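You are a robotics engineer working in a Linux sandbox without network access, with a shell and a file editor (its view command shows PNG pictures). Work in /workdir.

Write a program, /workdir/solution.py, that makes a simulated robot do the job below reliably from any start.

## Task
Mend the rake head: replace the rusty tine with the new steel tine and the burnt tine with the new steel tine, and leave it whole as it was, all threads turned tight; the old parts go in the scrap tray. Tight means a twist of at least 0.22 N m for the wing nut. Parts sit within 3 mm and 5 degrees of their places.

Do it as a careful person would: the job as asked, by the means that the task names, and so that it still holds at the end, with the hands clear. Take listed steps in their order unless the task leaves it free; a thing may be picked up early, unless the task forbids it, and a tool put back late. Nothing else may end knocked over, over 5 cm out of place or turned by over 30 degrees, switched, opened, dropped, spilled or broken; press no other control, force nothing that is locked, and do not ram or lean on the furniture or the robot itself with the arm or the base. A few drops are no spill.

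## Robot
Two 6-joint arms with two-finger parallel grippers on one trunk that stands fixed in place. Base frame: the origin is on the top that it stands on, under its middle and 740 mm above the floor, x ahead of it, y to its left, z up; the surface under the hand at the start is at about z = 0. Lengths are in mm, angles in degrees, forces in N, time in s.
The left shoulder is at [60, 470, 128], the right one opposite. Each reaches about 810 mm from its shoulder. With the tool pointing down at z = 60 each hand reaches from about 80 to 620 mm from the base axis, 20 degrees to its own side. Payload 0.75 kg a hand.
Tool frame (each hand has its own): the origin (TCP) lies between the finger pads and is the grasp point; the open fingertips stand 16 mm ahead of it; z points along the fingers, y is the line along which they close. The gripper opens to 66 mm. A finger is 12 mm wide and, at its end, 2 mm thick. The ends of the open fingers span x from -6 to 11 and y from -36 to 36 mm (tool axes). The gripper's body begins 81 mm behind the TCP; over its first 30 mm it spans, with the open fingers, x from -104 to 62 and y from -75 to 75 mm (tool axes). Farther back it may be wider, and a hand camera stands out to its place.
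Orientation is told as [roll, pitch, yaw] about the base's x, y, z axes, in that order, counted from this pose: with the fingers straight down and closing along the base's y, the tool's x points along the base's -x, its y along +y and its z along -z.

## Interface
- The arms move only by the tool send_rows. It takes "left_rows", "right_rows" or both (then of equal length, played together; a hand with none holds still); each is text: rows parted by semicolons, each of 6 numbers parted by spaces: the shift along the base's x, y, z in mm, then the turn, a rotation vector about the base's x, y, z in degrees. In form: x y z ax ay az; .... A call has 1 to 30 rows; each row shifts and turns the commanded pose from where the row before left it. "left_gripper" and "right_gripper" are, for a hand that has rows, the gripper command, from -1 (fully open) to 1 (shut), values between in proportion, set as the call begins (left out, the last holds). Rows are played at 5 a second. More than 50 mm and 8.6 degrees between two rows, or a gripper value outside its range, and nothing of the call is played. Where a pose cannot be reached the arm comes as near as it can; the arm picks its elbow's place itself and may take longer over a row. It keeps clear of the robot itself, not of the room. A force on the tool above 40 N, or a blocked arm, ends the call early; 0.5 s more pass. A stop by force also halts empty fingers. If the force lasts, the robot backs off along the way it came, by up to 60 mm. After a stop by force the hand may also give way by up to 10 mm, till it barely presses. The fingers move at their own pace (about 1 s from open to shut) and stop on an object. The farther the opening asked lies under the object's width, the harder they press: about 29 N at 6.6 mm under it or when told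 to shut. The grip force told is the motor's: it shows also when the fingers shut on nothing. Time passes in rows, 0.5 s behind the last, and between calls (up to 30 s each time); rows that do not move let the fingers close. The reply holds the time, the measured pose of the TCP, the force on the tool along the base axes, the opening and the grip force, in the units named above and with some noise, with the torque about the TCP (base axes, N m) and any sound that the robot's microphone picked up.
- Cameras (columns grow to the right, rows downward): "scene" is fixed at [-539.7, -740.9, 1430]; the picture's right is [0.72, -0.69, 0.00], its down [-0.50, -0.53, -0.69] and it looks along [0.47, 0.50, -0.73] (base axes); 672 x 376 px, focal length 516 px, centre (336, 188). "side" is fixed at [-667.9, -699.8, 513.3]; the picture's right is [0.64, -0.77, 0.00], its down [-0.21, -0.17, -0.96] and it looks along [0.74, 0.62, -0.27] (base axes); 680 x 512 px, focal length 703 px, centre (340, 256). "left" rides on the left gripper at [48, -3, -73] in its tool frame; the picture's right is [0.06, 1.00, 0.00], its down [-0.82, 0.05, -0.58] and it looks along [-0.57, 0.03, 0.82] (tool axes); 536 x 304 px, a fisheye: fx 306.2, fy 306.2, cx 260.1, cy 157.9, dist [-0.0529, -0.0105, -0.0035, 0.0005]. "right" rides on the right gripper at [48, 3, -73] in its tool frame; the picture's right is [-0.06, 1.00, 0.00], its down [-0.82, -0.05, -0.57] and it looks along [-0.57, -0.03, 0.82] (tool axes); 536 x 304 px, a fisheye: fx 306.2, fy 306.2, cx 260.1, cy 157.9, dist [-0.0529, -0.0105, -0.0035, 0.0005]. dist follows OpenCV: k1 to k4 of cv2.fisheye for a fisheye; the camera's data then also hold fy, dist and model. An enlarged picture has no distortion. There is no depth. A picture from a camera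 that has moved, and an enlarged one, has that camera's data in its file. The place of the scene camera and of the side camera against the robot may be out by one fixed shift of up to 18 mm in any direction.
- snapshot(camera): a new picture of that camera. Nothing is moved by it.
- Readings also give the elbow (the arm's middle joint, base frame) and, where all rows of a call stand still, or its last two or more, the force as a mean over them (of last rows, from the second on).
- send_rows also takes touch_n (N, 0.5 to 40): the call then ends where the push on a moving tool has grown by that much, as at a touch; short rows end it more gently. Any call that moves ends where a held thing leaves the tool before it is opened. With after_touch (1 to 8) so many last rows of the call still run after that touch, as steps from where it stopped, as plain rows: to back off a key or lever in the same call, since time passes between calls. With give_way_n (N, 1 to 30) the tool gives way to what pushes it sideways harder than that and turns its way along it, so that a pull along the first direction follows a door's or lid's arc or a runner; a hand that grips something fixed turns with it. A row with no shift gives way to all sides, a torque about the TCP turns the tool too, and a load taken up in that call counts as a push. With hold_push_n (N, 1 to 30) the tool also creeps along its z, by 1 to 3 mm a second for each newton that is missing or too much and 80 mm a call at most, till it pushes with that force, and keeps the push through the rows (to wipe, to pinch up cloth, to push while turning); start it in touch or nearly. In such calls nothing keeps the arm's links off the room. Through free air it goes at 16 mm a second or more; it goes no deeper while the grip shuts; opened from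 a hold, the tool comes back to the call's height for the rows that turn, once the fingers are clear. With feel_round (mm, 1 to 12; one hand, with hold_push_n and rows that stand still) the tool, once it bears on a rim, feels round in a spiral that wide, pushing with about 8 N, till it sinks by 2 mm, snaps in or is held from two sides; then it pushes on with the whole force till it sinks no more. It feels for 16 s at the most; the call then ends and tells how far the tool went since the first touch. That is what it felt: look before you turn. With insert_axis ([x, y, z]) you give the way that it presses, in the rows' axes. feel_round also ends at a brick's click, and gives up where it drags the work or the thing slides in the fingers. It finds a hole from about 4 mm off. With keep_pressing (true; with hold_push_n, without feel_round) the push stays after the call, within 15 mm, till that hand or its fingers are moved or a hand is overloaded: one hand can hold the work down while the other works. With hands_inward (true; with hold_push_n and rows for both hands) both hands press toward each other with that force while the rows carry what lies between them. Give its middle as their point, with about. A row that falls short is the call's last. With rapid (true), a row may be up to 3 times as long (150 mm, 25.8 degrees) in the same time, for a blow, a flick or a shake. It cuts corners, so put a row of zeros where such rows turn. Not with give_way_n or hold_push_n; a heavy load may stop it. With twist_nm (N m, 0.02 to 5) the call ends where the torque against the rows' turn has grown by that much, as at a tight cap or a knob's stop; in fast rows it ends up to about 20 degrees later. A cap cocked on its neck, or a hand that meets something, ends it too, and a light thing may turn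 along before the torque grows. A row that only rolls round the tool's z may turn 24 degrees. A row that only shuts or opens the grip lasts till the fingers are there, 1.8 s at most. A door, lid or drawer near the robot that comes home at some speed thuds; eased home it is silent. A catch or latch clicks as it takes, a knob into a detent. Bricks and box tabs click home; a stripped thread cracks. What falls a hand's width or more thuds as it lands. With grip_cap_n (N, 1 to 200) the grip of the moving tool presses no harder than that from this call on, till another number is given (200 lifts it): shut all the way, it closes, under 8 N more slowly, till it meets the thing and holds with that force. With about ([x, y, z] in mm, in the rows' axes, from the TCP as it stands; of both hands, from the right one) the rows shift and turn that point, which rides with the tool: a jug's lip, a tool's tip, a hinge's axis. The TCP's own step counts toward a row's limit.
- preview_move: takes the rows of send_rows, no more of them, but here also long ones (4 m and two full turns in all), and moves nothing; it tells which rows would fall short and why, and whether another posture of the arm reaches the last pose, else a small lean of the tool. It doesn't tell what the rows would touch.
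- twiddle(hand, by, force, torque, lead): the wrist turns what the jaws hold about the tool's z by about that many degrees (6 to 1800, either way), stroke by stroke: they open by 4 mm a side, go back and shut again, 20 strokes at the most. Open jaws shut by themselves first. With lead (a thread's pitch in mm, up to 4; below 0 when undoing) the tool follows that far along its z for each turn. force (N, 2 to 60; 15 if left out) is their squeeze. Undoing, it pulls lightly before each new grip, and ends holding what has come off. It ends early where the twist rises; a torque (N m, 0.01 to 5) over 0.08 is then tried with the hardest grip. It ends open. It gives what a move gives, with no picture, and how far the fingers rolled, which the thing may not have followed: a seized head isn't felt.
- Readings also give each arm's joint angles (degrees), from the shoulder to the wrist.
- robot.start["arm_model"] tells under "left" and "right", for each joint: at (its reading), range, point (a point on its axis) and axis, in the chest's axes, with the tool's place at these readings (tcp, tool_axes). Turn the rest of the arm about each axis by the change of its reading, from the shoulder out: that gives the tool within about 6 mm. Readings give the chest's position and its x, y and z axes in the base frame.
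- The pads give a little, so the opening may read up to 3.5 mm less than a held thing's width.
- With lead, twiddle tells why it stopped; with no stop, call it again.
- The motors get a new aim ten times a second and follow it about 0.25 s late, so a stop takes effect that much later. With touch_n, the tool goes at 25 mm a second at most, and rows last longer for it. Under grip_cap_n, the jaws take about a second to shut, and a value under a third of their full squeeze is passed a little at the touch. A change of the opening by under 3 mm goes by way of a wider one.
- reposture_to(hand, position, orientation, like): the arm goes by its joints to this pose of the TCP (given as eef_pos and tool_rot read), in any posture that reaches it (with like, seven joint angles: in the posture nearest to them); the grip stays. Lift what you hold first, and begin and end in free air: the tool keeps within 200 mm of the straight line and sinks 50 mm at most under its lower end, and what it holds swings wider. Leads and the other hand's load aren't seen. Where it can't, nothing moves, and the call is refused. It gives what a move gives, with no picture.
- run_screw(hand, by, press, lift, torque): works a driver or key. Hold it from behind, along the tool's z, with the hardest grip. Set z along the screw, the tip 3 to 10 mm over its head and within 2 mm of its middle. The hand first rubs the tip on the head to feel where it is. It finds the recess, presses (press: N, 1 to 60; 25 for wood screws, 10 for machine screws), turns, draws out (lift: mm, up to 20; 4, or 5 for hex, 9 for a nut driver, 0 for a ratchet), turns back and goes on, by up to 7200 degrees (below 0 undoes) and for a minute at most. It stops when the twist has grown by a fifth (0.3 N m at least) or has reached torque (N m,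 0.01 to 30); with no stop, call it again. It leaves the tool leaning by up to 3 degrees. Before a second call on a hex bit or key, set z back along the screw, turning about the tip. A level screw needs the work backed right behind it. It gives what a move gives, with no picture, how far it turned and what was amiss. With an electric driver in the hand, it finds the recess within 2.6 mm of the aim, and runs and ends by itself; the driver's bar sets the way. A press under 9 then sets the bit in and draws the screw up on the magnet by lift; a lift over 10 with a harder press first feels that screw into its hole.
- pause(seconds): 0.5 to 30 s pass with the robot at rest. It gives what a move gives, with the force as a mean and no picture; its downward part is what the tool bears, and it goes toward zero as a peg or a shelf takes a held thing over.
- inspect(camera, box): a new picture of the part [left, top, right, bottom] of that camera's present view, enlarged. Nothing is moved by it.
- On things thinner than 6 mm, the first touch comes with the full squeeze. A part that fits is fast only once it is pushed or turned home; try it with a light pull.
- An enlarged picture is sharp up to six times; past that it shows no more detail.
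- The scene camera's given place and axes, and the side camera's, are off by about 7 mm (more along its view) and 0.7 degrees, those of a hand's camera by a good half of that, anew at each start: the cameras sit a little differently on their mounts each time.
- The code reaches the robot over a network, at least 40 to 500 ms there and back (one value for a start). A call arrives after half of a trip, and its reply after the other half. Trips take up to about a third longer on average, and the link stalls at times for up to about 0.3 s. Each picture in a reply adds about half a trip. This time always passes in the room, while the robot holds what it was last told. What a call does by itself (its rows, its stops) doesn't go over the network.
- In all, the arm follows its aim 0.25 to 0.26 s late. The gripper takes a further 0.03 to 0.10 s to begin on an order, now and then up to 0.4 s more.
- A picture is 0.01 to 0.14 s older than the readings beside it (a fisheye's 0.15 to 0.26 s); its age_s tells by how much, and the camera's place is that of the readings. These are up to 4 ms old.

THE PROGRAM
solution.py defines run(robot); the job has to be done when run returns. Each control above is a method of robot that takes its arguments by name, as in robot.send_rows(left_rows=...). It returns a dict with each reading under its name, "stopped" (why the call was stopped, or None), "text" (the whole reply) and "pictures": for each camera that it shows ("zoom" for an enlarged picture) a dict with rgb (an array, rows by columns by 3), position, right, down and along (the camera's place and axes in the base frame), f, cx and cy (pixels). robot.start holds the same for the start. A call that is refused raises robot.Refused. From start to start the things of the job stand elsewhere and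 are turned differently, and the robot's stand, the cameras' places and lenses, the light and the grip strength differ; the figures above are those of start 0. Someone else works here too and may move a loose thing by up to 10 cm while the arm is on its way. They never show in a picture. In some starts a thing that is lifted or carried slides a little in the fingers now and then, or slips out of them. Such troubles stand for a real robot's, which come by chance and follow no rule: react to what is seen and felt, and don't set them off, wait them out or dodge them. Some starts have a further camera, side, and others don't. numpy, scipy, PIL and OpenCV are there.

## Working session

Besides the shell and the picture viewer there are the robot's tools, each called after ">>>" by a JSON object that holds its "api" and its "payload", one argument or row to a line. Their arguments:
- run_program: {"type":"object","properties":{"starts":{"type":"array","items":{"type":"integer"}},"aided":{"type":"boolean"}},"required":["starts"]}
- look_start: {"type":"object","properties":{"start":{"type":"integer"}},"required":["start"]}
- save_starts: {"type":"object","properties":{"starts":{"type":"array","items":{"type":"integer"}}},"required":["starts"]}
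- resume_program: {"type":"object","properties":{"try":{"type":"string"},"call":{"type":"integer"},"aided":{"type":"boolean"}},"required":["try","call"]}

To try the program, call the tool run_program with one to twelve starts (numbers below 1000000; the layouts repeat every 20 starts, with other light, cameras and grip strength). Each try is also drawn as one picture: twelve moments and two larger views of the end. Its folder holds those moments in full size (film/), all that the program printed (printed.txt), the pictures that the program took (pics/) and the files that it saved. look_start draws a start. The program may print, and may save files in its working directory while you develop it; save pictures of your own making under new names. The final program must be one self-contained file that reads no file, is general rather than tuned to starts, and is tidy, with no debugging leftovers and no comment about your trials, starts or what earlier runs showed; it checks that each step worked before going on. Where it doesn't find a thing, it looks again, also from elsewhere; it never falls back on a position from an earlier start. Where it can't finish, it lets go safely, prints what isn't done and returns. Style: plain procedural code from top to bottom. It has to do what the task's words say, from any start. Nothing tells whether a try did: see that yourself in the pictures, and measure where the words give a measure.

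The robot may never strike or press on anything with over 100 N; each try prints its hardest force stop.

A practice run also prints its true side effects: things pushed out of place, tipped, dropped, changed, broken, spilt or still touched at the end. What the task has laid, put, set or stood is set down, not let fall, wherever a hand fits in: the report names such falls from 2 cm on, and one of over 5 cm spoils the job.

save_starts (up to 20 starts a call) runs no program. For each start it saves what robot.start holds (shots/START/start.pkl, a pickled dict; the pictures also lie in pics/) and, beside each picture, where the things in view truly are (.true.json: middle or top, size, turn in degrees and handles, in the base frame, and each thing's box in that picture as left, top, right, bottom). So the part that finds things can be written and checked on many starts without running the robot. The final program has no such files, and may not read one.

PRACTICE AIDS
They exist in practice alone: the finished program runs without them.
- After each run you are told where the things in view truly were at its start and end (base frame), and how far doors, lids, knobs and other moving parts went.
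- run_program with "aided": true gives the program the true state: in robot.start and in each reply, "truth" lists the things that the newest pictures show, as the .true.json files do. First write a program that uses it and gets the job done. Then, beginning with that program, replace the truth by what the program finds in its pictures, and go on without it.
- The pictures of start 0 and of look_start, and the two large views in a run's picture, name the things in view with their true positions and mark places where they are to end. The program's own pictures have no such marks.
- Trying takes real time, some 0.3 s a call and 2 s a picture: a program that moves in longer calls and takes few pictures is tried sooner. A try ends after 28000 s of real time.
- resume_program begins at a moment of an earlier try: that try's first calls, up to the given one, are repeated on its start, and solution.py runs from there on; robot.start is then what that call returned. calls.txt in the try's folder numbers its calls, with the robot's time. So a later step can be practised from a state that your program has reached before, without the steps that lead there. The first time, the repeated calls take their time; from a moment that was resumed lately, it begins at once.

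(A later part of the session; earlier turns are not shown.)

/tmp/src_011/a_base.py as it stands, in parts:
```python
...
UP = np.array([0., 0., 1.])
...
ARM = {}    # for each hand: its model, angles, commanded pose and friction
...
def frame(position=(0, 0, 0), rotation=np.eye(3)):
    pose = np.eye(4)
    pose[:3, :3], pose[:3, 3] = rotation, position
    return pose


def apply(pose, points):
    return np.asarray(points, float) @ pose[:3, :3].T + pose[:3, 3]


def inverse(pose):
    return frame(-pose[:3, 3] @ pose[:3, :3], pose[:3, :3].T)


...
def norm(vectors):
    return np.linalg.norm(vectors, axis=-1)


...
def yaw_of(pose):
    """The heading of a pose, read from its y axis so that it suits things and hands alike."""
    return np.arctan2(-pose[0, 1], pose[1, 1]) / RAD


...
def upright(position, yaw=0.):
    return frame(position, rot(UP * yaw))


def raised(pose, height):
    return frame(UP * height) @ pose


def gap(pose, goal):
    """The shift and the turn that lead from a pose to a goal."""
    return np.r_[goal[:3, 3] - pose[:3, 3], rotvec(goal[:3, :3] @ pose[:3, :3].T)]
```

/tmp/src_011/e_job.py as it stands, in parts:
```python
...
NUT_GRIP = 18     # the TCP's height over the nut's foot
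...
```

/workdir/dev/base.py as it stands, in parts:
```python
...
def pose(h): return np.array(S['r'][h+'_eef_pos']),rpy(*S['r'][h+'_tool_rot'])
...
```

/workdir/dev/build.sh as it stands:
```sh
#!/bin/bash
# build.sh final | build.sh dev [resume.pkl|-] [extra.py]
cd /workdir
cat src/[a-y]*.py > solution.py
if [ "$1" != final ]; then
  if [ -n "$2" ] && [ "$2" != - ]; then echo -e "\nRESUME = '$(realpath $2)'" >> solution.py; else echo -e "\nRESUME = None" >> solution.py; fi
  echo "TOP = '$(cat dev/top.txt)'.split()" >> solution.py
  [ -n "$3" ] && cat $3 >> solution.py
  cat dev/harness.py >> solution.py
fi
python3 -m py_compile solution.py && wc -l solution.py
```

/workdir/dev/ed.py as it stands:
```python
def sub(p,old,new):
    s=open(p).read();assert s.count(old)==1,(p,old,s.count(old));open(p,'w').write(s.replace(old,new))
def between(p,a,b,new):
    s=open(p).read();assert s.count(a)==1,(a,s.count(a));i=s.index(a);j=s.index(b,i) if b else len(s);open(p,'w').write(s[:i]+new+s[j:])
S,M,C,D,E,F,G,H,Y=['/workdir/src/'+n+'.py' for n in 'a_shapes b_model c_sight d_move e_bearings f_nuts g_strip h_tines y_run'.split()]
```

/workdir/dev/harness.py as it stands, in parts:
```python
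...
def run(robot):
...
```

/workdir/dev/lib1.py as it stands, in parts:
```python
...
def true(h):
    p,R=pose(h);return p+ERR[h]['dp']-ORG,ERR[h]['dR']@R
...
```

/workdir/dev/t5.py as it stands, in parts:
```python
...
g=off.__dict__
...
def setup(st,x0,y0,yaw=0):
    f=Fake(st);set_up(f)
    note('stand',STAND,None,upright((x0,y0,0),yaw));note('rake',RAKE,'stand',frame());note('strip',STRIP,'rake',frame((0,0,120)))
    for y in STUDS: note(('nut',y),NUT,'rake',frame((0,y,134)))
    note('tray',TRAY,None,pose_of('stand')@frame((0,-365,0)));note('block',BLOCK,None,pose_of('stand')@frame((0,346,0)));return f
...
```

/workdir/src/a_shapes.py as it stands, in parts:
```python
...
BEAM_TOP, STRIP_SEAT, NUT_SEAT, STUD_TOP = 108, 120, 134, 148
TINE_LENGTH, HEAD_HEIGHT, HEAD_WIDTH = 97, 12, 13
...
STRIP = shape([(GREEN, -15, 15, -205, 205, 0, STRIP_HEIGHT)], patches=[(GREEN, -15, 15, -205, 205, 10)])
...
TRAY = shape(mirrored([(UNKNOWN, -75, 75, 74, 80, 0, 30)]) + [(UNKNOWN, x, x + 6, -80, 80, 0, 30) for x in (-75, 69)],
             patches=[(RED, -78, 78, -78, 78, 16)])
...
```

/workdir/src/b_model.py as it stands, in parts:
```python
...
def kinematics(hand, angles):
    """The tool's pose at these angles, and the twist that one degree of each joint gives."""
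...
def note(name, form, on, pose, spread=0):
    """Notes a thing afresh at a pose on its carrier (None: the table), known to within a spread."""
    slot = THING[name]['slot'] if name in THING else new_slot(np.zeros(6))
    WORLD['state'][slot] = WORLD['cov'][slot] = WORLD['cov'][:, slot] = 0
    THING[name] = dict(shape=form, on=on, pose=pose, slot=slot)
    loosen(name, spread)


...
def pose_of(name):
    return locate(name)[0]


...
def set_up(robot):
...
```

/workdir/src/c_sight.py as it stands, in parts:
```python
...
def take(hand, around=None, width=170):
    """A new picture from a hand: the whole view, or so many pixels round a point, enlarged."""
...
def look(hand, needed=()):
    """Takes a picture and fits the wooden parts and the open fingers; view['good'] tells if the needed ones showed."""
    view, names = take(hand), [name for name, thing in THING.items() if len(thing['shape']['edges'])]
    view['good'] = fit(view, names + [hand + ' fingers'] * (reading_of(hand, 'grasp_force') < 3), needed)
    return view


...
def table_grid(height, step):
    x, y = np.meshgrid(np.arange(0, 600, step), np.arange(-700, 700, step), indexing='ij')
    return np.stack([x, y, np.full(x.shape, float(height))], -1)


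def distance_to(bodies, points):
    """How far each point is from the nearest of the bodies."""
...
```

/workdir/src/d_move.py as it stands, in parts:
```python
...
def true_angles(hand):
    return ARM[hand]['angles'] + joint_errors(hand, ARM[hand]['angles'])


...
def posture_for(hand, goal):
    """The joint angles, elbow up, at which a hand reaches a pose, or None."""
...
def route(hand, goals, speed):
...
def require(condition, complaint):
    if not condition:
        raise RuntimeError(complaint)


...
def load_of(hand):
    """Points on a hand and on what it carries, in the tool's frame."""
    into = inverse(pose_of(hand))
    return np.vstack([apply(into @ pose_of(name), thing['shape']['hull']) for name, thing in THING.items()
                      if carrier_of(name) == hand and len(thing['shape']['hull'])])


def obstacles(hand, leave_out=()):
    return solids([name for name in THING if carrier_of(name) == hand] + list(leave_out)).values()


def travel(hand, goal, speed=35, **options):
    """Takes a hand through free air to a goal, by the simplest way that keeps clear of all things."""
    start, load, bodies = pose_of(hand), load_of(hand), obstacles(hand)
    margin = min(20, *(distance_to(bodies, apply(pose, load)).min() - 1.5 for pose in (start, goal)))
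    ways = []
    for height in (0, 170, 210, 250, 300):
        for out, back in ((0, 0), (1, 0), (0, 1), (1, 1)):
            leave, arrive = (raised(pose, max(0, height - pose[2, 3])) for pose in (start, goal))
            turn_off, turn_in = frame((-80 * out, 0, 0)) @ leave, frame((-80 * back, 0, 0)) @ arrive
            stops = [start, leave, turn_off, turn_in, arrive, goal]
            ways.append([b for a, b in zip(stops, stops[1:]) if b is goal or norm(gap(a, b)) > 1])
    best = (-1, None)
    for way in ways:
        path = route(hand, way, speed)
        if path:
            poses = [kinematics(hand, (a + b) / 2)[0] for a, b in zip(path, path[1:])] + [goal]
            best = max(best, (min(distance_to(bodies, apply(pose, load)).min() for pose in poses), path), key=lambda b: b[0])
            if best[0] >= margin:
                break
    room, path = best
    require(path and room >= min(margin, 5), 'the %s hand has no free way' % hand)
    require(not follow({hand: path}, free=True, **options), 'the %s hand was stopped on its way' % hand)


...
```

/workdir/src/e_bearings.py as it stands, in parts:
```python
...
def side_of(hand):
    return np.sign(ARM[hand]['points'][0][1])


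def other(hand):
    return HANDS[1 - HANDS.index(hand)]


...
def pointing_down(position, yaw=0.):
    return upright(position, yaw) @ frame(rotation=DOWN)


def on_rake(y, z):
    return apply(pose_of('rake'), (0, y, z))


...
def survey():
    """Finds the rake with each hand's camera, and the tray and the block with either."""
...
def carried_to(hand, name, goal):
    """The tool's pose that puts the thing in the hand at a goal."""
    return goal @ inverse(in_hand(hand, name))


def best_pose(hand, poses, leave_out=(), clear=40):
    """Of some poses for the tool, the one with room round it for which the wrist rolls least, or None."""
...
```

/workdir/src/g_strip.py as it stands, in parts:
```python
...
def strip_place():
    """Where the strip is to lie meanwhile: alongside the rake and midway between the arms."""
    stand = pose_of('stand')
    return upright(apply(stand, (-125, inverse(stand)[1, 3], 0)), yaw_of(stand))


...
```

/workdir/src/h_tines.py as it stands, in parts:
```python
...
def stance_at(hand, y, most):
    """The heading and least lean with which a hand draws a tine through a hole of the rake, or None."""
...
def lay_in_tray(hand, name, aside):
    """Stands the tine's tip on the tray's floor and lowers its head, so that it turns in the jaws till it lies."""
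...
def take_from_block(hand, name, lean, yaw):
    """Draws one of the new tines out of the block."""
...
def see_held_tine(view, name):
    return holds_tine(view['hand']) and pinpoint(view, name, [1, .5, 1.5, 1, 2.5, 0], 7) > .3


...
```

View /workdir/start0/pics/000_scene.png

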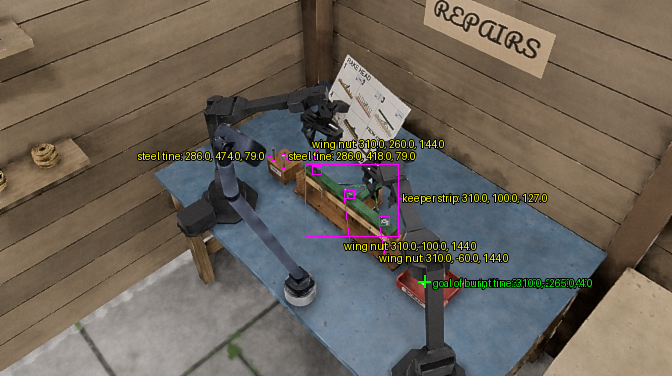

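```bash
cd /workdir/dev; cat > /tmp/e.py <<'EOF'
from ed import *
between(F,"def park_nut(hand, nut):","    travel(hand, raised(tool, 40))",'''def parking_place(hand, near):
    """A spot of the table before the rake with room for a nut and, higher up, for the hand."""
    bodies = [*obstacles(hand, [other(hand) + ' body', other(hand) + ' fingers']), (inverse(strip_place()), STRIP['boxes'])]
    places = table_grid(0, 15).reshape(-1, 3)
    span = norm((places - ARM[hand]['points'][0])[:, :2])
    places = places[(span > 220) & (span < 470) & (places[:, 0] > 40) & (places[:, 0] < pose_of('stand')[0, 3] - 60)]
    room = np.minimum(distance_to(bodies, places) - 70, distance_to(bodies, places + UP * 125) - 135).clip(max=0)
    return places[(room - .02 * norm(places - near)).argmax()]


def park_nut(hand, nut):
    """Stands the nut in the hand on the table."""
    place = parking_place(hand, pose_of(nut)[:3, 3])
    tool = best_pose(hand, [pointing_down(place + UP * NUT_GRIP, yaw) for yaw in range(0, 360, 30)])
    require(tool is not None, 'there is no room to put a wing nut down')
''')
EOF
python3 /tmp/e.py 2>&1 || PYTHONPATH=. python3 /tmp/e.py; (python3 t5.py 0 4 > /tmp/a.txt 2>&1 & python3 t5.py 4 7 > /tmp/b.txt 2>&1; wait); cat /tmp/a.txt /tmp/b.txt
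```

```text
Traceback (most recent call last):
  File "/tmp/e.py", line 1, in <module>
    from ed import *
ModuleNotFoundError: No module named 'ed'
310 100
ok 295 2327 12 [[90.0, -175.0], [90.0, 170.0], [240.0, 680.0]]
310 0
ok 308 2401 10 [[90.0, -175.0], [90.0, 170.0], [240.0, 680.0]]
260 100
ok 296 2350 13 [[45.0, -235.0], [45.0, 230.0], [195.0, 695.0]]
260 50
ok 297 2350 12 [[45.0, -235.0], [45.0, 230.0], [195.0, 695.0]]
310 150
ok 294 2342 13 [[90.0, -175.0], [90.0, 170.0], [240.0, 680.0]]
260 0
ok 309 2412 13 [[45.0, -235.0], [45.0, 230.0], [195.0, 695.0]]
260 150
ok 295 2362 13 [[45.0, -235.0], [45.0, 230.0], [195.0, 695.0]]
```

```bash
cd /workdir/dev; export PYTHONPATH=/workdir/dev; cat > /tmp/e.py <<'EOF'
from ed import *
sub(F,"""    places = places[(span > 220) & (span < 470) & (places[:, 0] > 40) & (places[:, 0] < pose_of('stand')[0, 3] - 60)]
    room = np.minimum(distance_to(bodies, places) - 70, distance_to(bodies, places + UP * 125) - 135).clip(max=0)
""","""    places = places[(span > 215) & (span < 470) & (places[:, 0] > 40) & (places[:, 0] < pose_of('stand')[0, 3] - 60)
                    & (np.abs(places[:, 1]) < 400)]
    room = np.minimum(distance_to(bodies, places) - 55, distance_to(bodies, places + UP * 125) - 125).clip(max=0)
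""")
EOF
python3 /tmp/e.py; (python3 t5.py 0 4 > /tmp/a.txt 2>&1 & python3 t5.py 4 7 > /tmp/b.txt 2>&1; wait); cat /tmp/a.txt /tmp/b.txt
```

```text
Traceback (most recent call last):
  File "/workdir/dev/t5.py", line 2, in <module>
    from off import *
  File "/workdir/dev/off.py", line 3, in <module>
    for _f in sorted(glob.glob('/workdir/src/[a-y]*.py')): exec(compile(open(_f).read(),_f,'exec'))
                                                           ~~~~^^^^^^^^^^^^^^^^^^^^^^^^^^^^^^^^^^^^
  File "/workdir/src/a_base.py", line 7, in <module>
    import cv2
ModuleNotFoundError: No module named 'cv2'
Traceback (most recent call last):
  File "/workdir/dev/t5.py", line 2, in <module>
    from off import *
  File "/workdir/dev/off.py", line 3, in <module>
    for _f in sorted(glob.glob('/workdir/src/[a-y]*.py')): exec(compile(open(_f).read(),_f,'exec'))
                                                           ~~~~^^^^^^^^^^^^^^^^^^^^^^^^^^^^^^^^^^^^
  File "/workdir/src/a_base.py", line 7, in <module>
    import cv2
ModuleNotFoundError: No module named 'cv2'
```

```bash
cd /workdir/dev; (python3 t5.py 0 4 > /tmp/a.txt 2>&1 & python3 t5.py 4 7 > /tmp/b.txt 2>&1; wait); cat /tmp/a.txt /tmp/b.txt
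```

```text
310 100
ok 294 2308 11 [[105.0, -145.0], [105.0, 155.0], [120.0, 245.0]]
310 0
ok 308 2376 15 [[120.0, -235.0], [105.0, 155.0], [120.0, 245.0]]
260 100
ok 294 2316 15 [[60.0, -160.0], [60.0, 170.0], [75.0, 245.0]]
260 50
ok 294 2307 12 [[60.0, -160.0], [60.0, 170.0], [75.0, 245.0]]
310 150
ok 293 2328 12 [[105.0, -145.0], [105.0, 155.0], [120.0, 245.0]]
260 0
ok 307 2374 16 [[60.0, -160.0], [60.0, 170.0], [75.0, 245.0]]
260 150
  File "/workdir/src/f_nuts.py", line 144, in pick_up_nut
    reach_round_nut(hand, nut, grasp)
    ~~~~~~~~~~~~~~~^^^^^^^^^^^^^^^^^^
  File "/workdir/src/f_nuts.py", line 40, in reach_round_nut
    travel(hand, raised(grasp, 45), **jaws(NUT_OPEN, hand))
    ~~~~~~^^^^^^^^^^^^^^^^^^^^^^^^^^^^^^^^^^^^^^^^^^^^^^^^^
  File "/workdir/src/d_move.py", line 223, in travel
    require(path and room >= min(margin, 5), 'the %s hand has no free way' % hand)
    ~~~~~~~^^^^^^^^^^^^^^^^^^^^^^^^^^^^^^^^^^^^^^^^^^^^^^^^^^^^^^^^^^^^^^^^^^^^^^^
  File "/workdir/src/d_move.py", line 151, in require
    raise RuntimeError(complaint)
RuntimeError: the right hand has no free way
```

```bash
cd /workdir/dev; cat > /tmp/d.py <<'EOF'
import sys;sys.path.insert(0,'/workdir/dev')
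from t5 import *
f=setup(14,260,150)
_t=travel
def tv(hand,goal,*a,**k):
    try: _t(hand,goal,*a,**k)
    except RuntimeError:
        s=pose_of(hand);print('start',s[:3,3],yaw_of(s),true_angles(hand),'goal',goal[:3,3],yaw_of(goal),posture_for(hand,goal))
        load,bodies=load_of(hand),obstacles(hand)
        print([distance_to(bodies,apply(p,load)).min() for p in (s,goal)])
        for h in (0,170,210,250,300):
            w=[raised(p,max(0,h-p[2,3])) for p in (s,goal)]+[goal]
            p=route(hand,w,35)
            print(h,None if p is None else np.array([distance_to(bodies,apply(kinematics(hand,q)[0],load)).min() for q in p]).round())
        raise
g['travel']=tv
off.run(f)
EOF
python3 /tmp/d.py 2>&1 | head -20
```

```text
start [259.99 -10.28 179.66] 90.00121300409262 [ 66.5   30.06  55.79  -0.02  94.12 -23.55] goal [  59.95 -159.96   63.  ] 89.97822916307682 [ 90.02   0.02 123.39   0.    56.65  -0.  ]
[np.float64(23.766739691521835), np.float64(25.61629364291408)]
0 [24. 11.  6. 23. 33. 35. 10. 12. 26. 26.]
170 [24. 18. 28. 42. 60. 35. 10. 12. 31. 31. 31. 31. 26.]
210 [49. 47. 58. 68. 60. 35. 10. 12. 31. 31. 31. 31. 31. 26.]
250 [43. 65. 87. 86. 93. 85. 60. 35. 10. 12. 31. 31. 31. 31. 31. 31. 26.]
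300 None
Traceback (most recent call last):
  File "/tmp/d.py", line 17, in <module>
    off.run(f)
    ~~~~~~~^^^
  File "/workdir/src/y_run.py", line 14, in run
    put_nut_on(y)
    ~~~~~~~~~~^^^
  File "/workdir/src/f_nuts.py", line 214, in put_nut_on
    pick_up_nut(hand, nut)
    ~~~~~~~~~~~^^^^^^^^^^^
  File "/workdir/src/f_nuts.py", line 144, in pick_up_nut
    reach_round_nut(hand, nut, grasp)
    ~~~~~~~~~~~~~~~^^^^^^^^^^^^^^^^^^
```

```bash
cd /workdir/dev; python3 - <<'EOF'
from ed import *
sub(D,"""    for height in (0, 170, 210, 250, 300):
        for out, back in ((0, 0), (1, 0), (0, 1), (1, 1)):
            leave, arrive = (raised(pose, max(0, height - pose[2, 3])) for pose in (start, goal))
            turn_off, turn_in = frame((-80 * out, 0, 0)) @ leave, frame((-80 * back, 0, 0)) @ arrive
            stops = [start, leave, turn_off, turn_in, arrive, goal]
            ways.append([b for a, b in zip(stops, stops[1:]) if b is goal or norm(gap(a, b)) > 1])
""","""    stay, back, home = frame(), frame((-80, 0, 0)), frame((30, 110 * side_of(hand), 0))
    for first, last in ((stay, stay), (back, stay), (stay, back), (home, stay), (stay, home), (back, back), (home, home)):
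        for height in (0, 170, 210, 250, 300):
            leave, arrive = (raised(pose, max(0, height - pose[2, 3])) for pose in (start, goal))
            stops = [start, leave, first @ leave, last @ arrive, arrive, goal]
            ways.append([b for a, b in zip(stops, stops[1:]) if b is goal or norm(gap(a, b)) > 1])
""")
EOF
(python3 t5.py 0 4 > /tmp/a.txt 2>&1 & python3 t5.py 4 7 > /tmp/b.txt 2>&1; wait); cat /tmp/a.txt /tmp/b.txt
```

```text
310 100
ok 294 2316 15 [[105.0, -145.0], [105.0, 155.0], [120.0, 245.0]]
310 0
ok 308 2380 15 [[120.0, -235.0], [105.0, 155.0], [120.0, 245.0]]
260 100
ok 294 2321 15 [[60.0, -160.0], [60.0, 170.0], [75.0, 245.0]]
260 50
ok 294 2318 15 [[60.0, -160.0], [60.0, 170.0], [75.0, 245.0]]
310 150
ok 293 2335 15 [[105.0, -145.0], [105.0, 155.0], [120.0, 245.0]]
260 0
ok 308 2393 17 [[60.0, -160.0], [60.0, 170.0], [75.0, 245.0]]
260 150
ok 293 2340 17 [[60.0, -160.0], [60.0, 170.0], [75.0, 245.0]]
```

```bash
cd /workdir; python3 -c "
import json,glob
f=sorted(glob.glob('shots/0/pics/*left.true.json'))[0]
for t in json.load(open(f)): print(json.dumps(t))
"; cat runs/011_start0/printed.txt | tail -5; ls runs/011_start0 | head -20; python3 - <<'EOF'
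import pickle
L=pickle.load(open('/workdir/runs/011_start0/log.pkl','rb'))
print(L[1]['r'].keys()); print(L[1]['r'].get('truth'))
EOF
```

```text
"time_s"
"things"
    ~~~~~~~^^^^^^^^^^^^^^^^^^^^^^^^^^^^^^^^^^^^^^^^^^^^^^^^^^^^^^^
  File "solution.py", line 771, in require
    raise RuntimeError(complaint)
RuntimeError: the keeper strip has left the jaws

calls.txt
ck01_9.pkl
ck02_164.pkl
ck03_382.pkl
ck04_523.pkl
film
film.png
log.pkl
pics
printed.txt
s0002.pkl
s0004.pkl
s0006.pkl
s0009.pkl
s0012.pkl
s0022.pkl
s0033.pkl
s0040.pkl
s0055.pkl
s0070.pkl
dict_keys(['stopped', 'text', 'taken'])
None
```

```bash
cd /workdir; python3 -c "
import json,glob
f=sorted(glob.glob('shots/0/pics/*left.true.json'))[0]
for t in json.load(open(f))['things']: print(json.dumps(t))
"; grep -l truth runs/*/printed.txt | head; grep -n truth dev/*.py | head
```

```text
{"name": "steel tine", "centre": [310.0, 280.0, 72.0], "size": [13.0, 13.0, 97.0], "yaw": -90.0, "tilt": 0, "foot_top_z": [23.0, 120.0]}
{"name": "steel tine", "centre": [310.0, 240.0, 72.0], "size": [13.0, 13.0, 97.0], "yaw": -90.0, "tilt": 0, "foot_top_z": [23.0, 120.0]}
{"name": "steel tine", "centre": [310.0, 200.0, 72.0], "size": [13.0, 13.0, 97.0], "yaw": -90.0, "tilt": 0, "foot_top_z": [23.0, 120.0]}
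{"name": "steel tine", "centre": [310.0, 160.0, 72.0], "size": [13.0, 13.0, 97.0], "yaw": -90.0, "tilt": 0, "foot_top_z": [23.0, 120.0]}
{"name": "steel tine", "centre": [310.0, 120.0, 72.0], "size": [13.0, 13.0, 97.0], "yaw": -90.0, "tilt": 0, "foot_top_z": [23.0, 120.0]}
{"name": "steel tine", "centre": [286.0, 474.0, 79.0], "size": [13.0, 13.0, 97.0], "yaw": -90.0, "tilt": 1, "foot_top_z": [30.0, 127.0], "box": [455, 76, 488, 103]}
{"name": "steel tine", "centre": [310.0, 40.0, 72.0], "size": [13.0, 13.0, 97.0], "yaw": -90.0, "tilt": 0, "foot_top_z": [23.0, 120.0]}
{"name": "steel tine", "centre": [286.0, 418.0, 79.0], "size": [13.0, 13.0, 97.0], "yaw": -90.0, "tilt": 1, "foot_top_z": [30.0, 127.0], "box": [423, 66, 457, 93]}
{"name": "steel tine", "centre": [310.0, -40.0, 72.0], "size": [13.0, 13.0, 97.0], "yaw": -90.0, "tilt": 0, "foot_top_z": [23.0, 120.0]}
{"name": "steel tine", "centre": [310.0, -80.0, 72.0], "size": [13.0, 13.0, 97.0], "yaw": -90.0, "tilt": 0, "foot_top_z": [23.0, 120.0]}
{"name": "keeper strip", "centre": [310.0, 100.0, 127.0], "size": [410.0, 30.0, 14.0], "yaw": -90.0, "tilt": 0, "foot_top_z": [120.0, 134.0], "box": [-26, 11, 361, 124]}
{"name": "wing nut", "centre": [310.0, 260.0, 144.0], "size": [40.0, 17.0, 21.0], "yaw": -90.0, "tilt": 0, "foot_top_z": [134.0, 155.0], "box": [284, 70, 334, 94]}
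{"name": "wing nut", "centre": [310.0, 100.0, 144.0], "size": [40.0, 17.0, 21.0], "yaw": -90.0, "tilt": 0, "foot_top_z": [134.0, 155.0], "box": [90, 54, 139, 81]}
{"name": "wing nut", "centre": [310.0, -60.0, 144.0], "size": [40.0, 17.0, 21.0], "yaw": -90.0, "tilt": 0, "foot_top_z": [134.0, 155.0], "box": [-17, 61, 11, 87]}
{"name": "rusty tine", "centre": [310.0, 80.0, 72.0], "size": [13.0, 13.0, 97.0], "yaw": -90.0, "tilt": 0, "foot_top_z": [23.0, 120.0]}
{"name": "burnt tine", "centre": [310.0, 0.0, 72.0], "size": [13.0, 13.0, 97.0], "yaw": -90.0, "tilt": 0, "foot_top_z": [23.0, 120.0]}
```

```bash
cd /workdir; cat > dev/x_tine.py <<'EOF'

def tine_test():
    hand, name = 'left', 'new tine'
    yaw, lean = stance_at(hand, -20, 12)
    take_from_block(hand, name, lean, yaw)
    see_held_tine(look(hand), name)
    see_held_tine(take(hand, apply(pose_of(name), (0, 0, -40)), 200), name)
    travel(hand, carried_to(hand, name, upright(on_rake(60, NUT_SEAT + TINE_LENGTH + 12), yaw)))
    see_held_tine(look(hand), name)
    take(hand, apply(pose_of(name), (0, 0, -70)), 130)
    note('tray', TRAY, None, upright((pose_of('stand')[0, 3] - 150, 215, -4)))
    lay_in_tray(hand, name, 0)

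def run(robot):
    set_up(robot)
    survey()
    tine_test()
EOF
echo "survey take_nut_off take_strip_off find_bad_tines scrap_tine fit_new_tine put_strip_on put_nut_on tine_test" > dev/top.txt; dev/build.sh dev - dev/x_tine.py
```

```text
1704 solution.py
```

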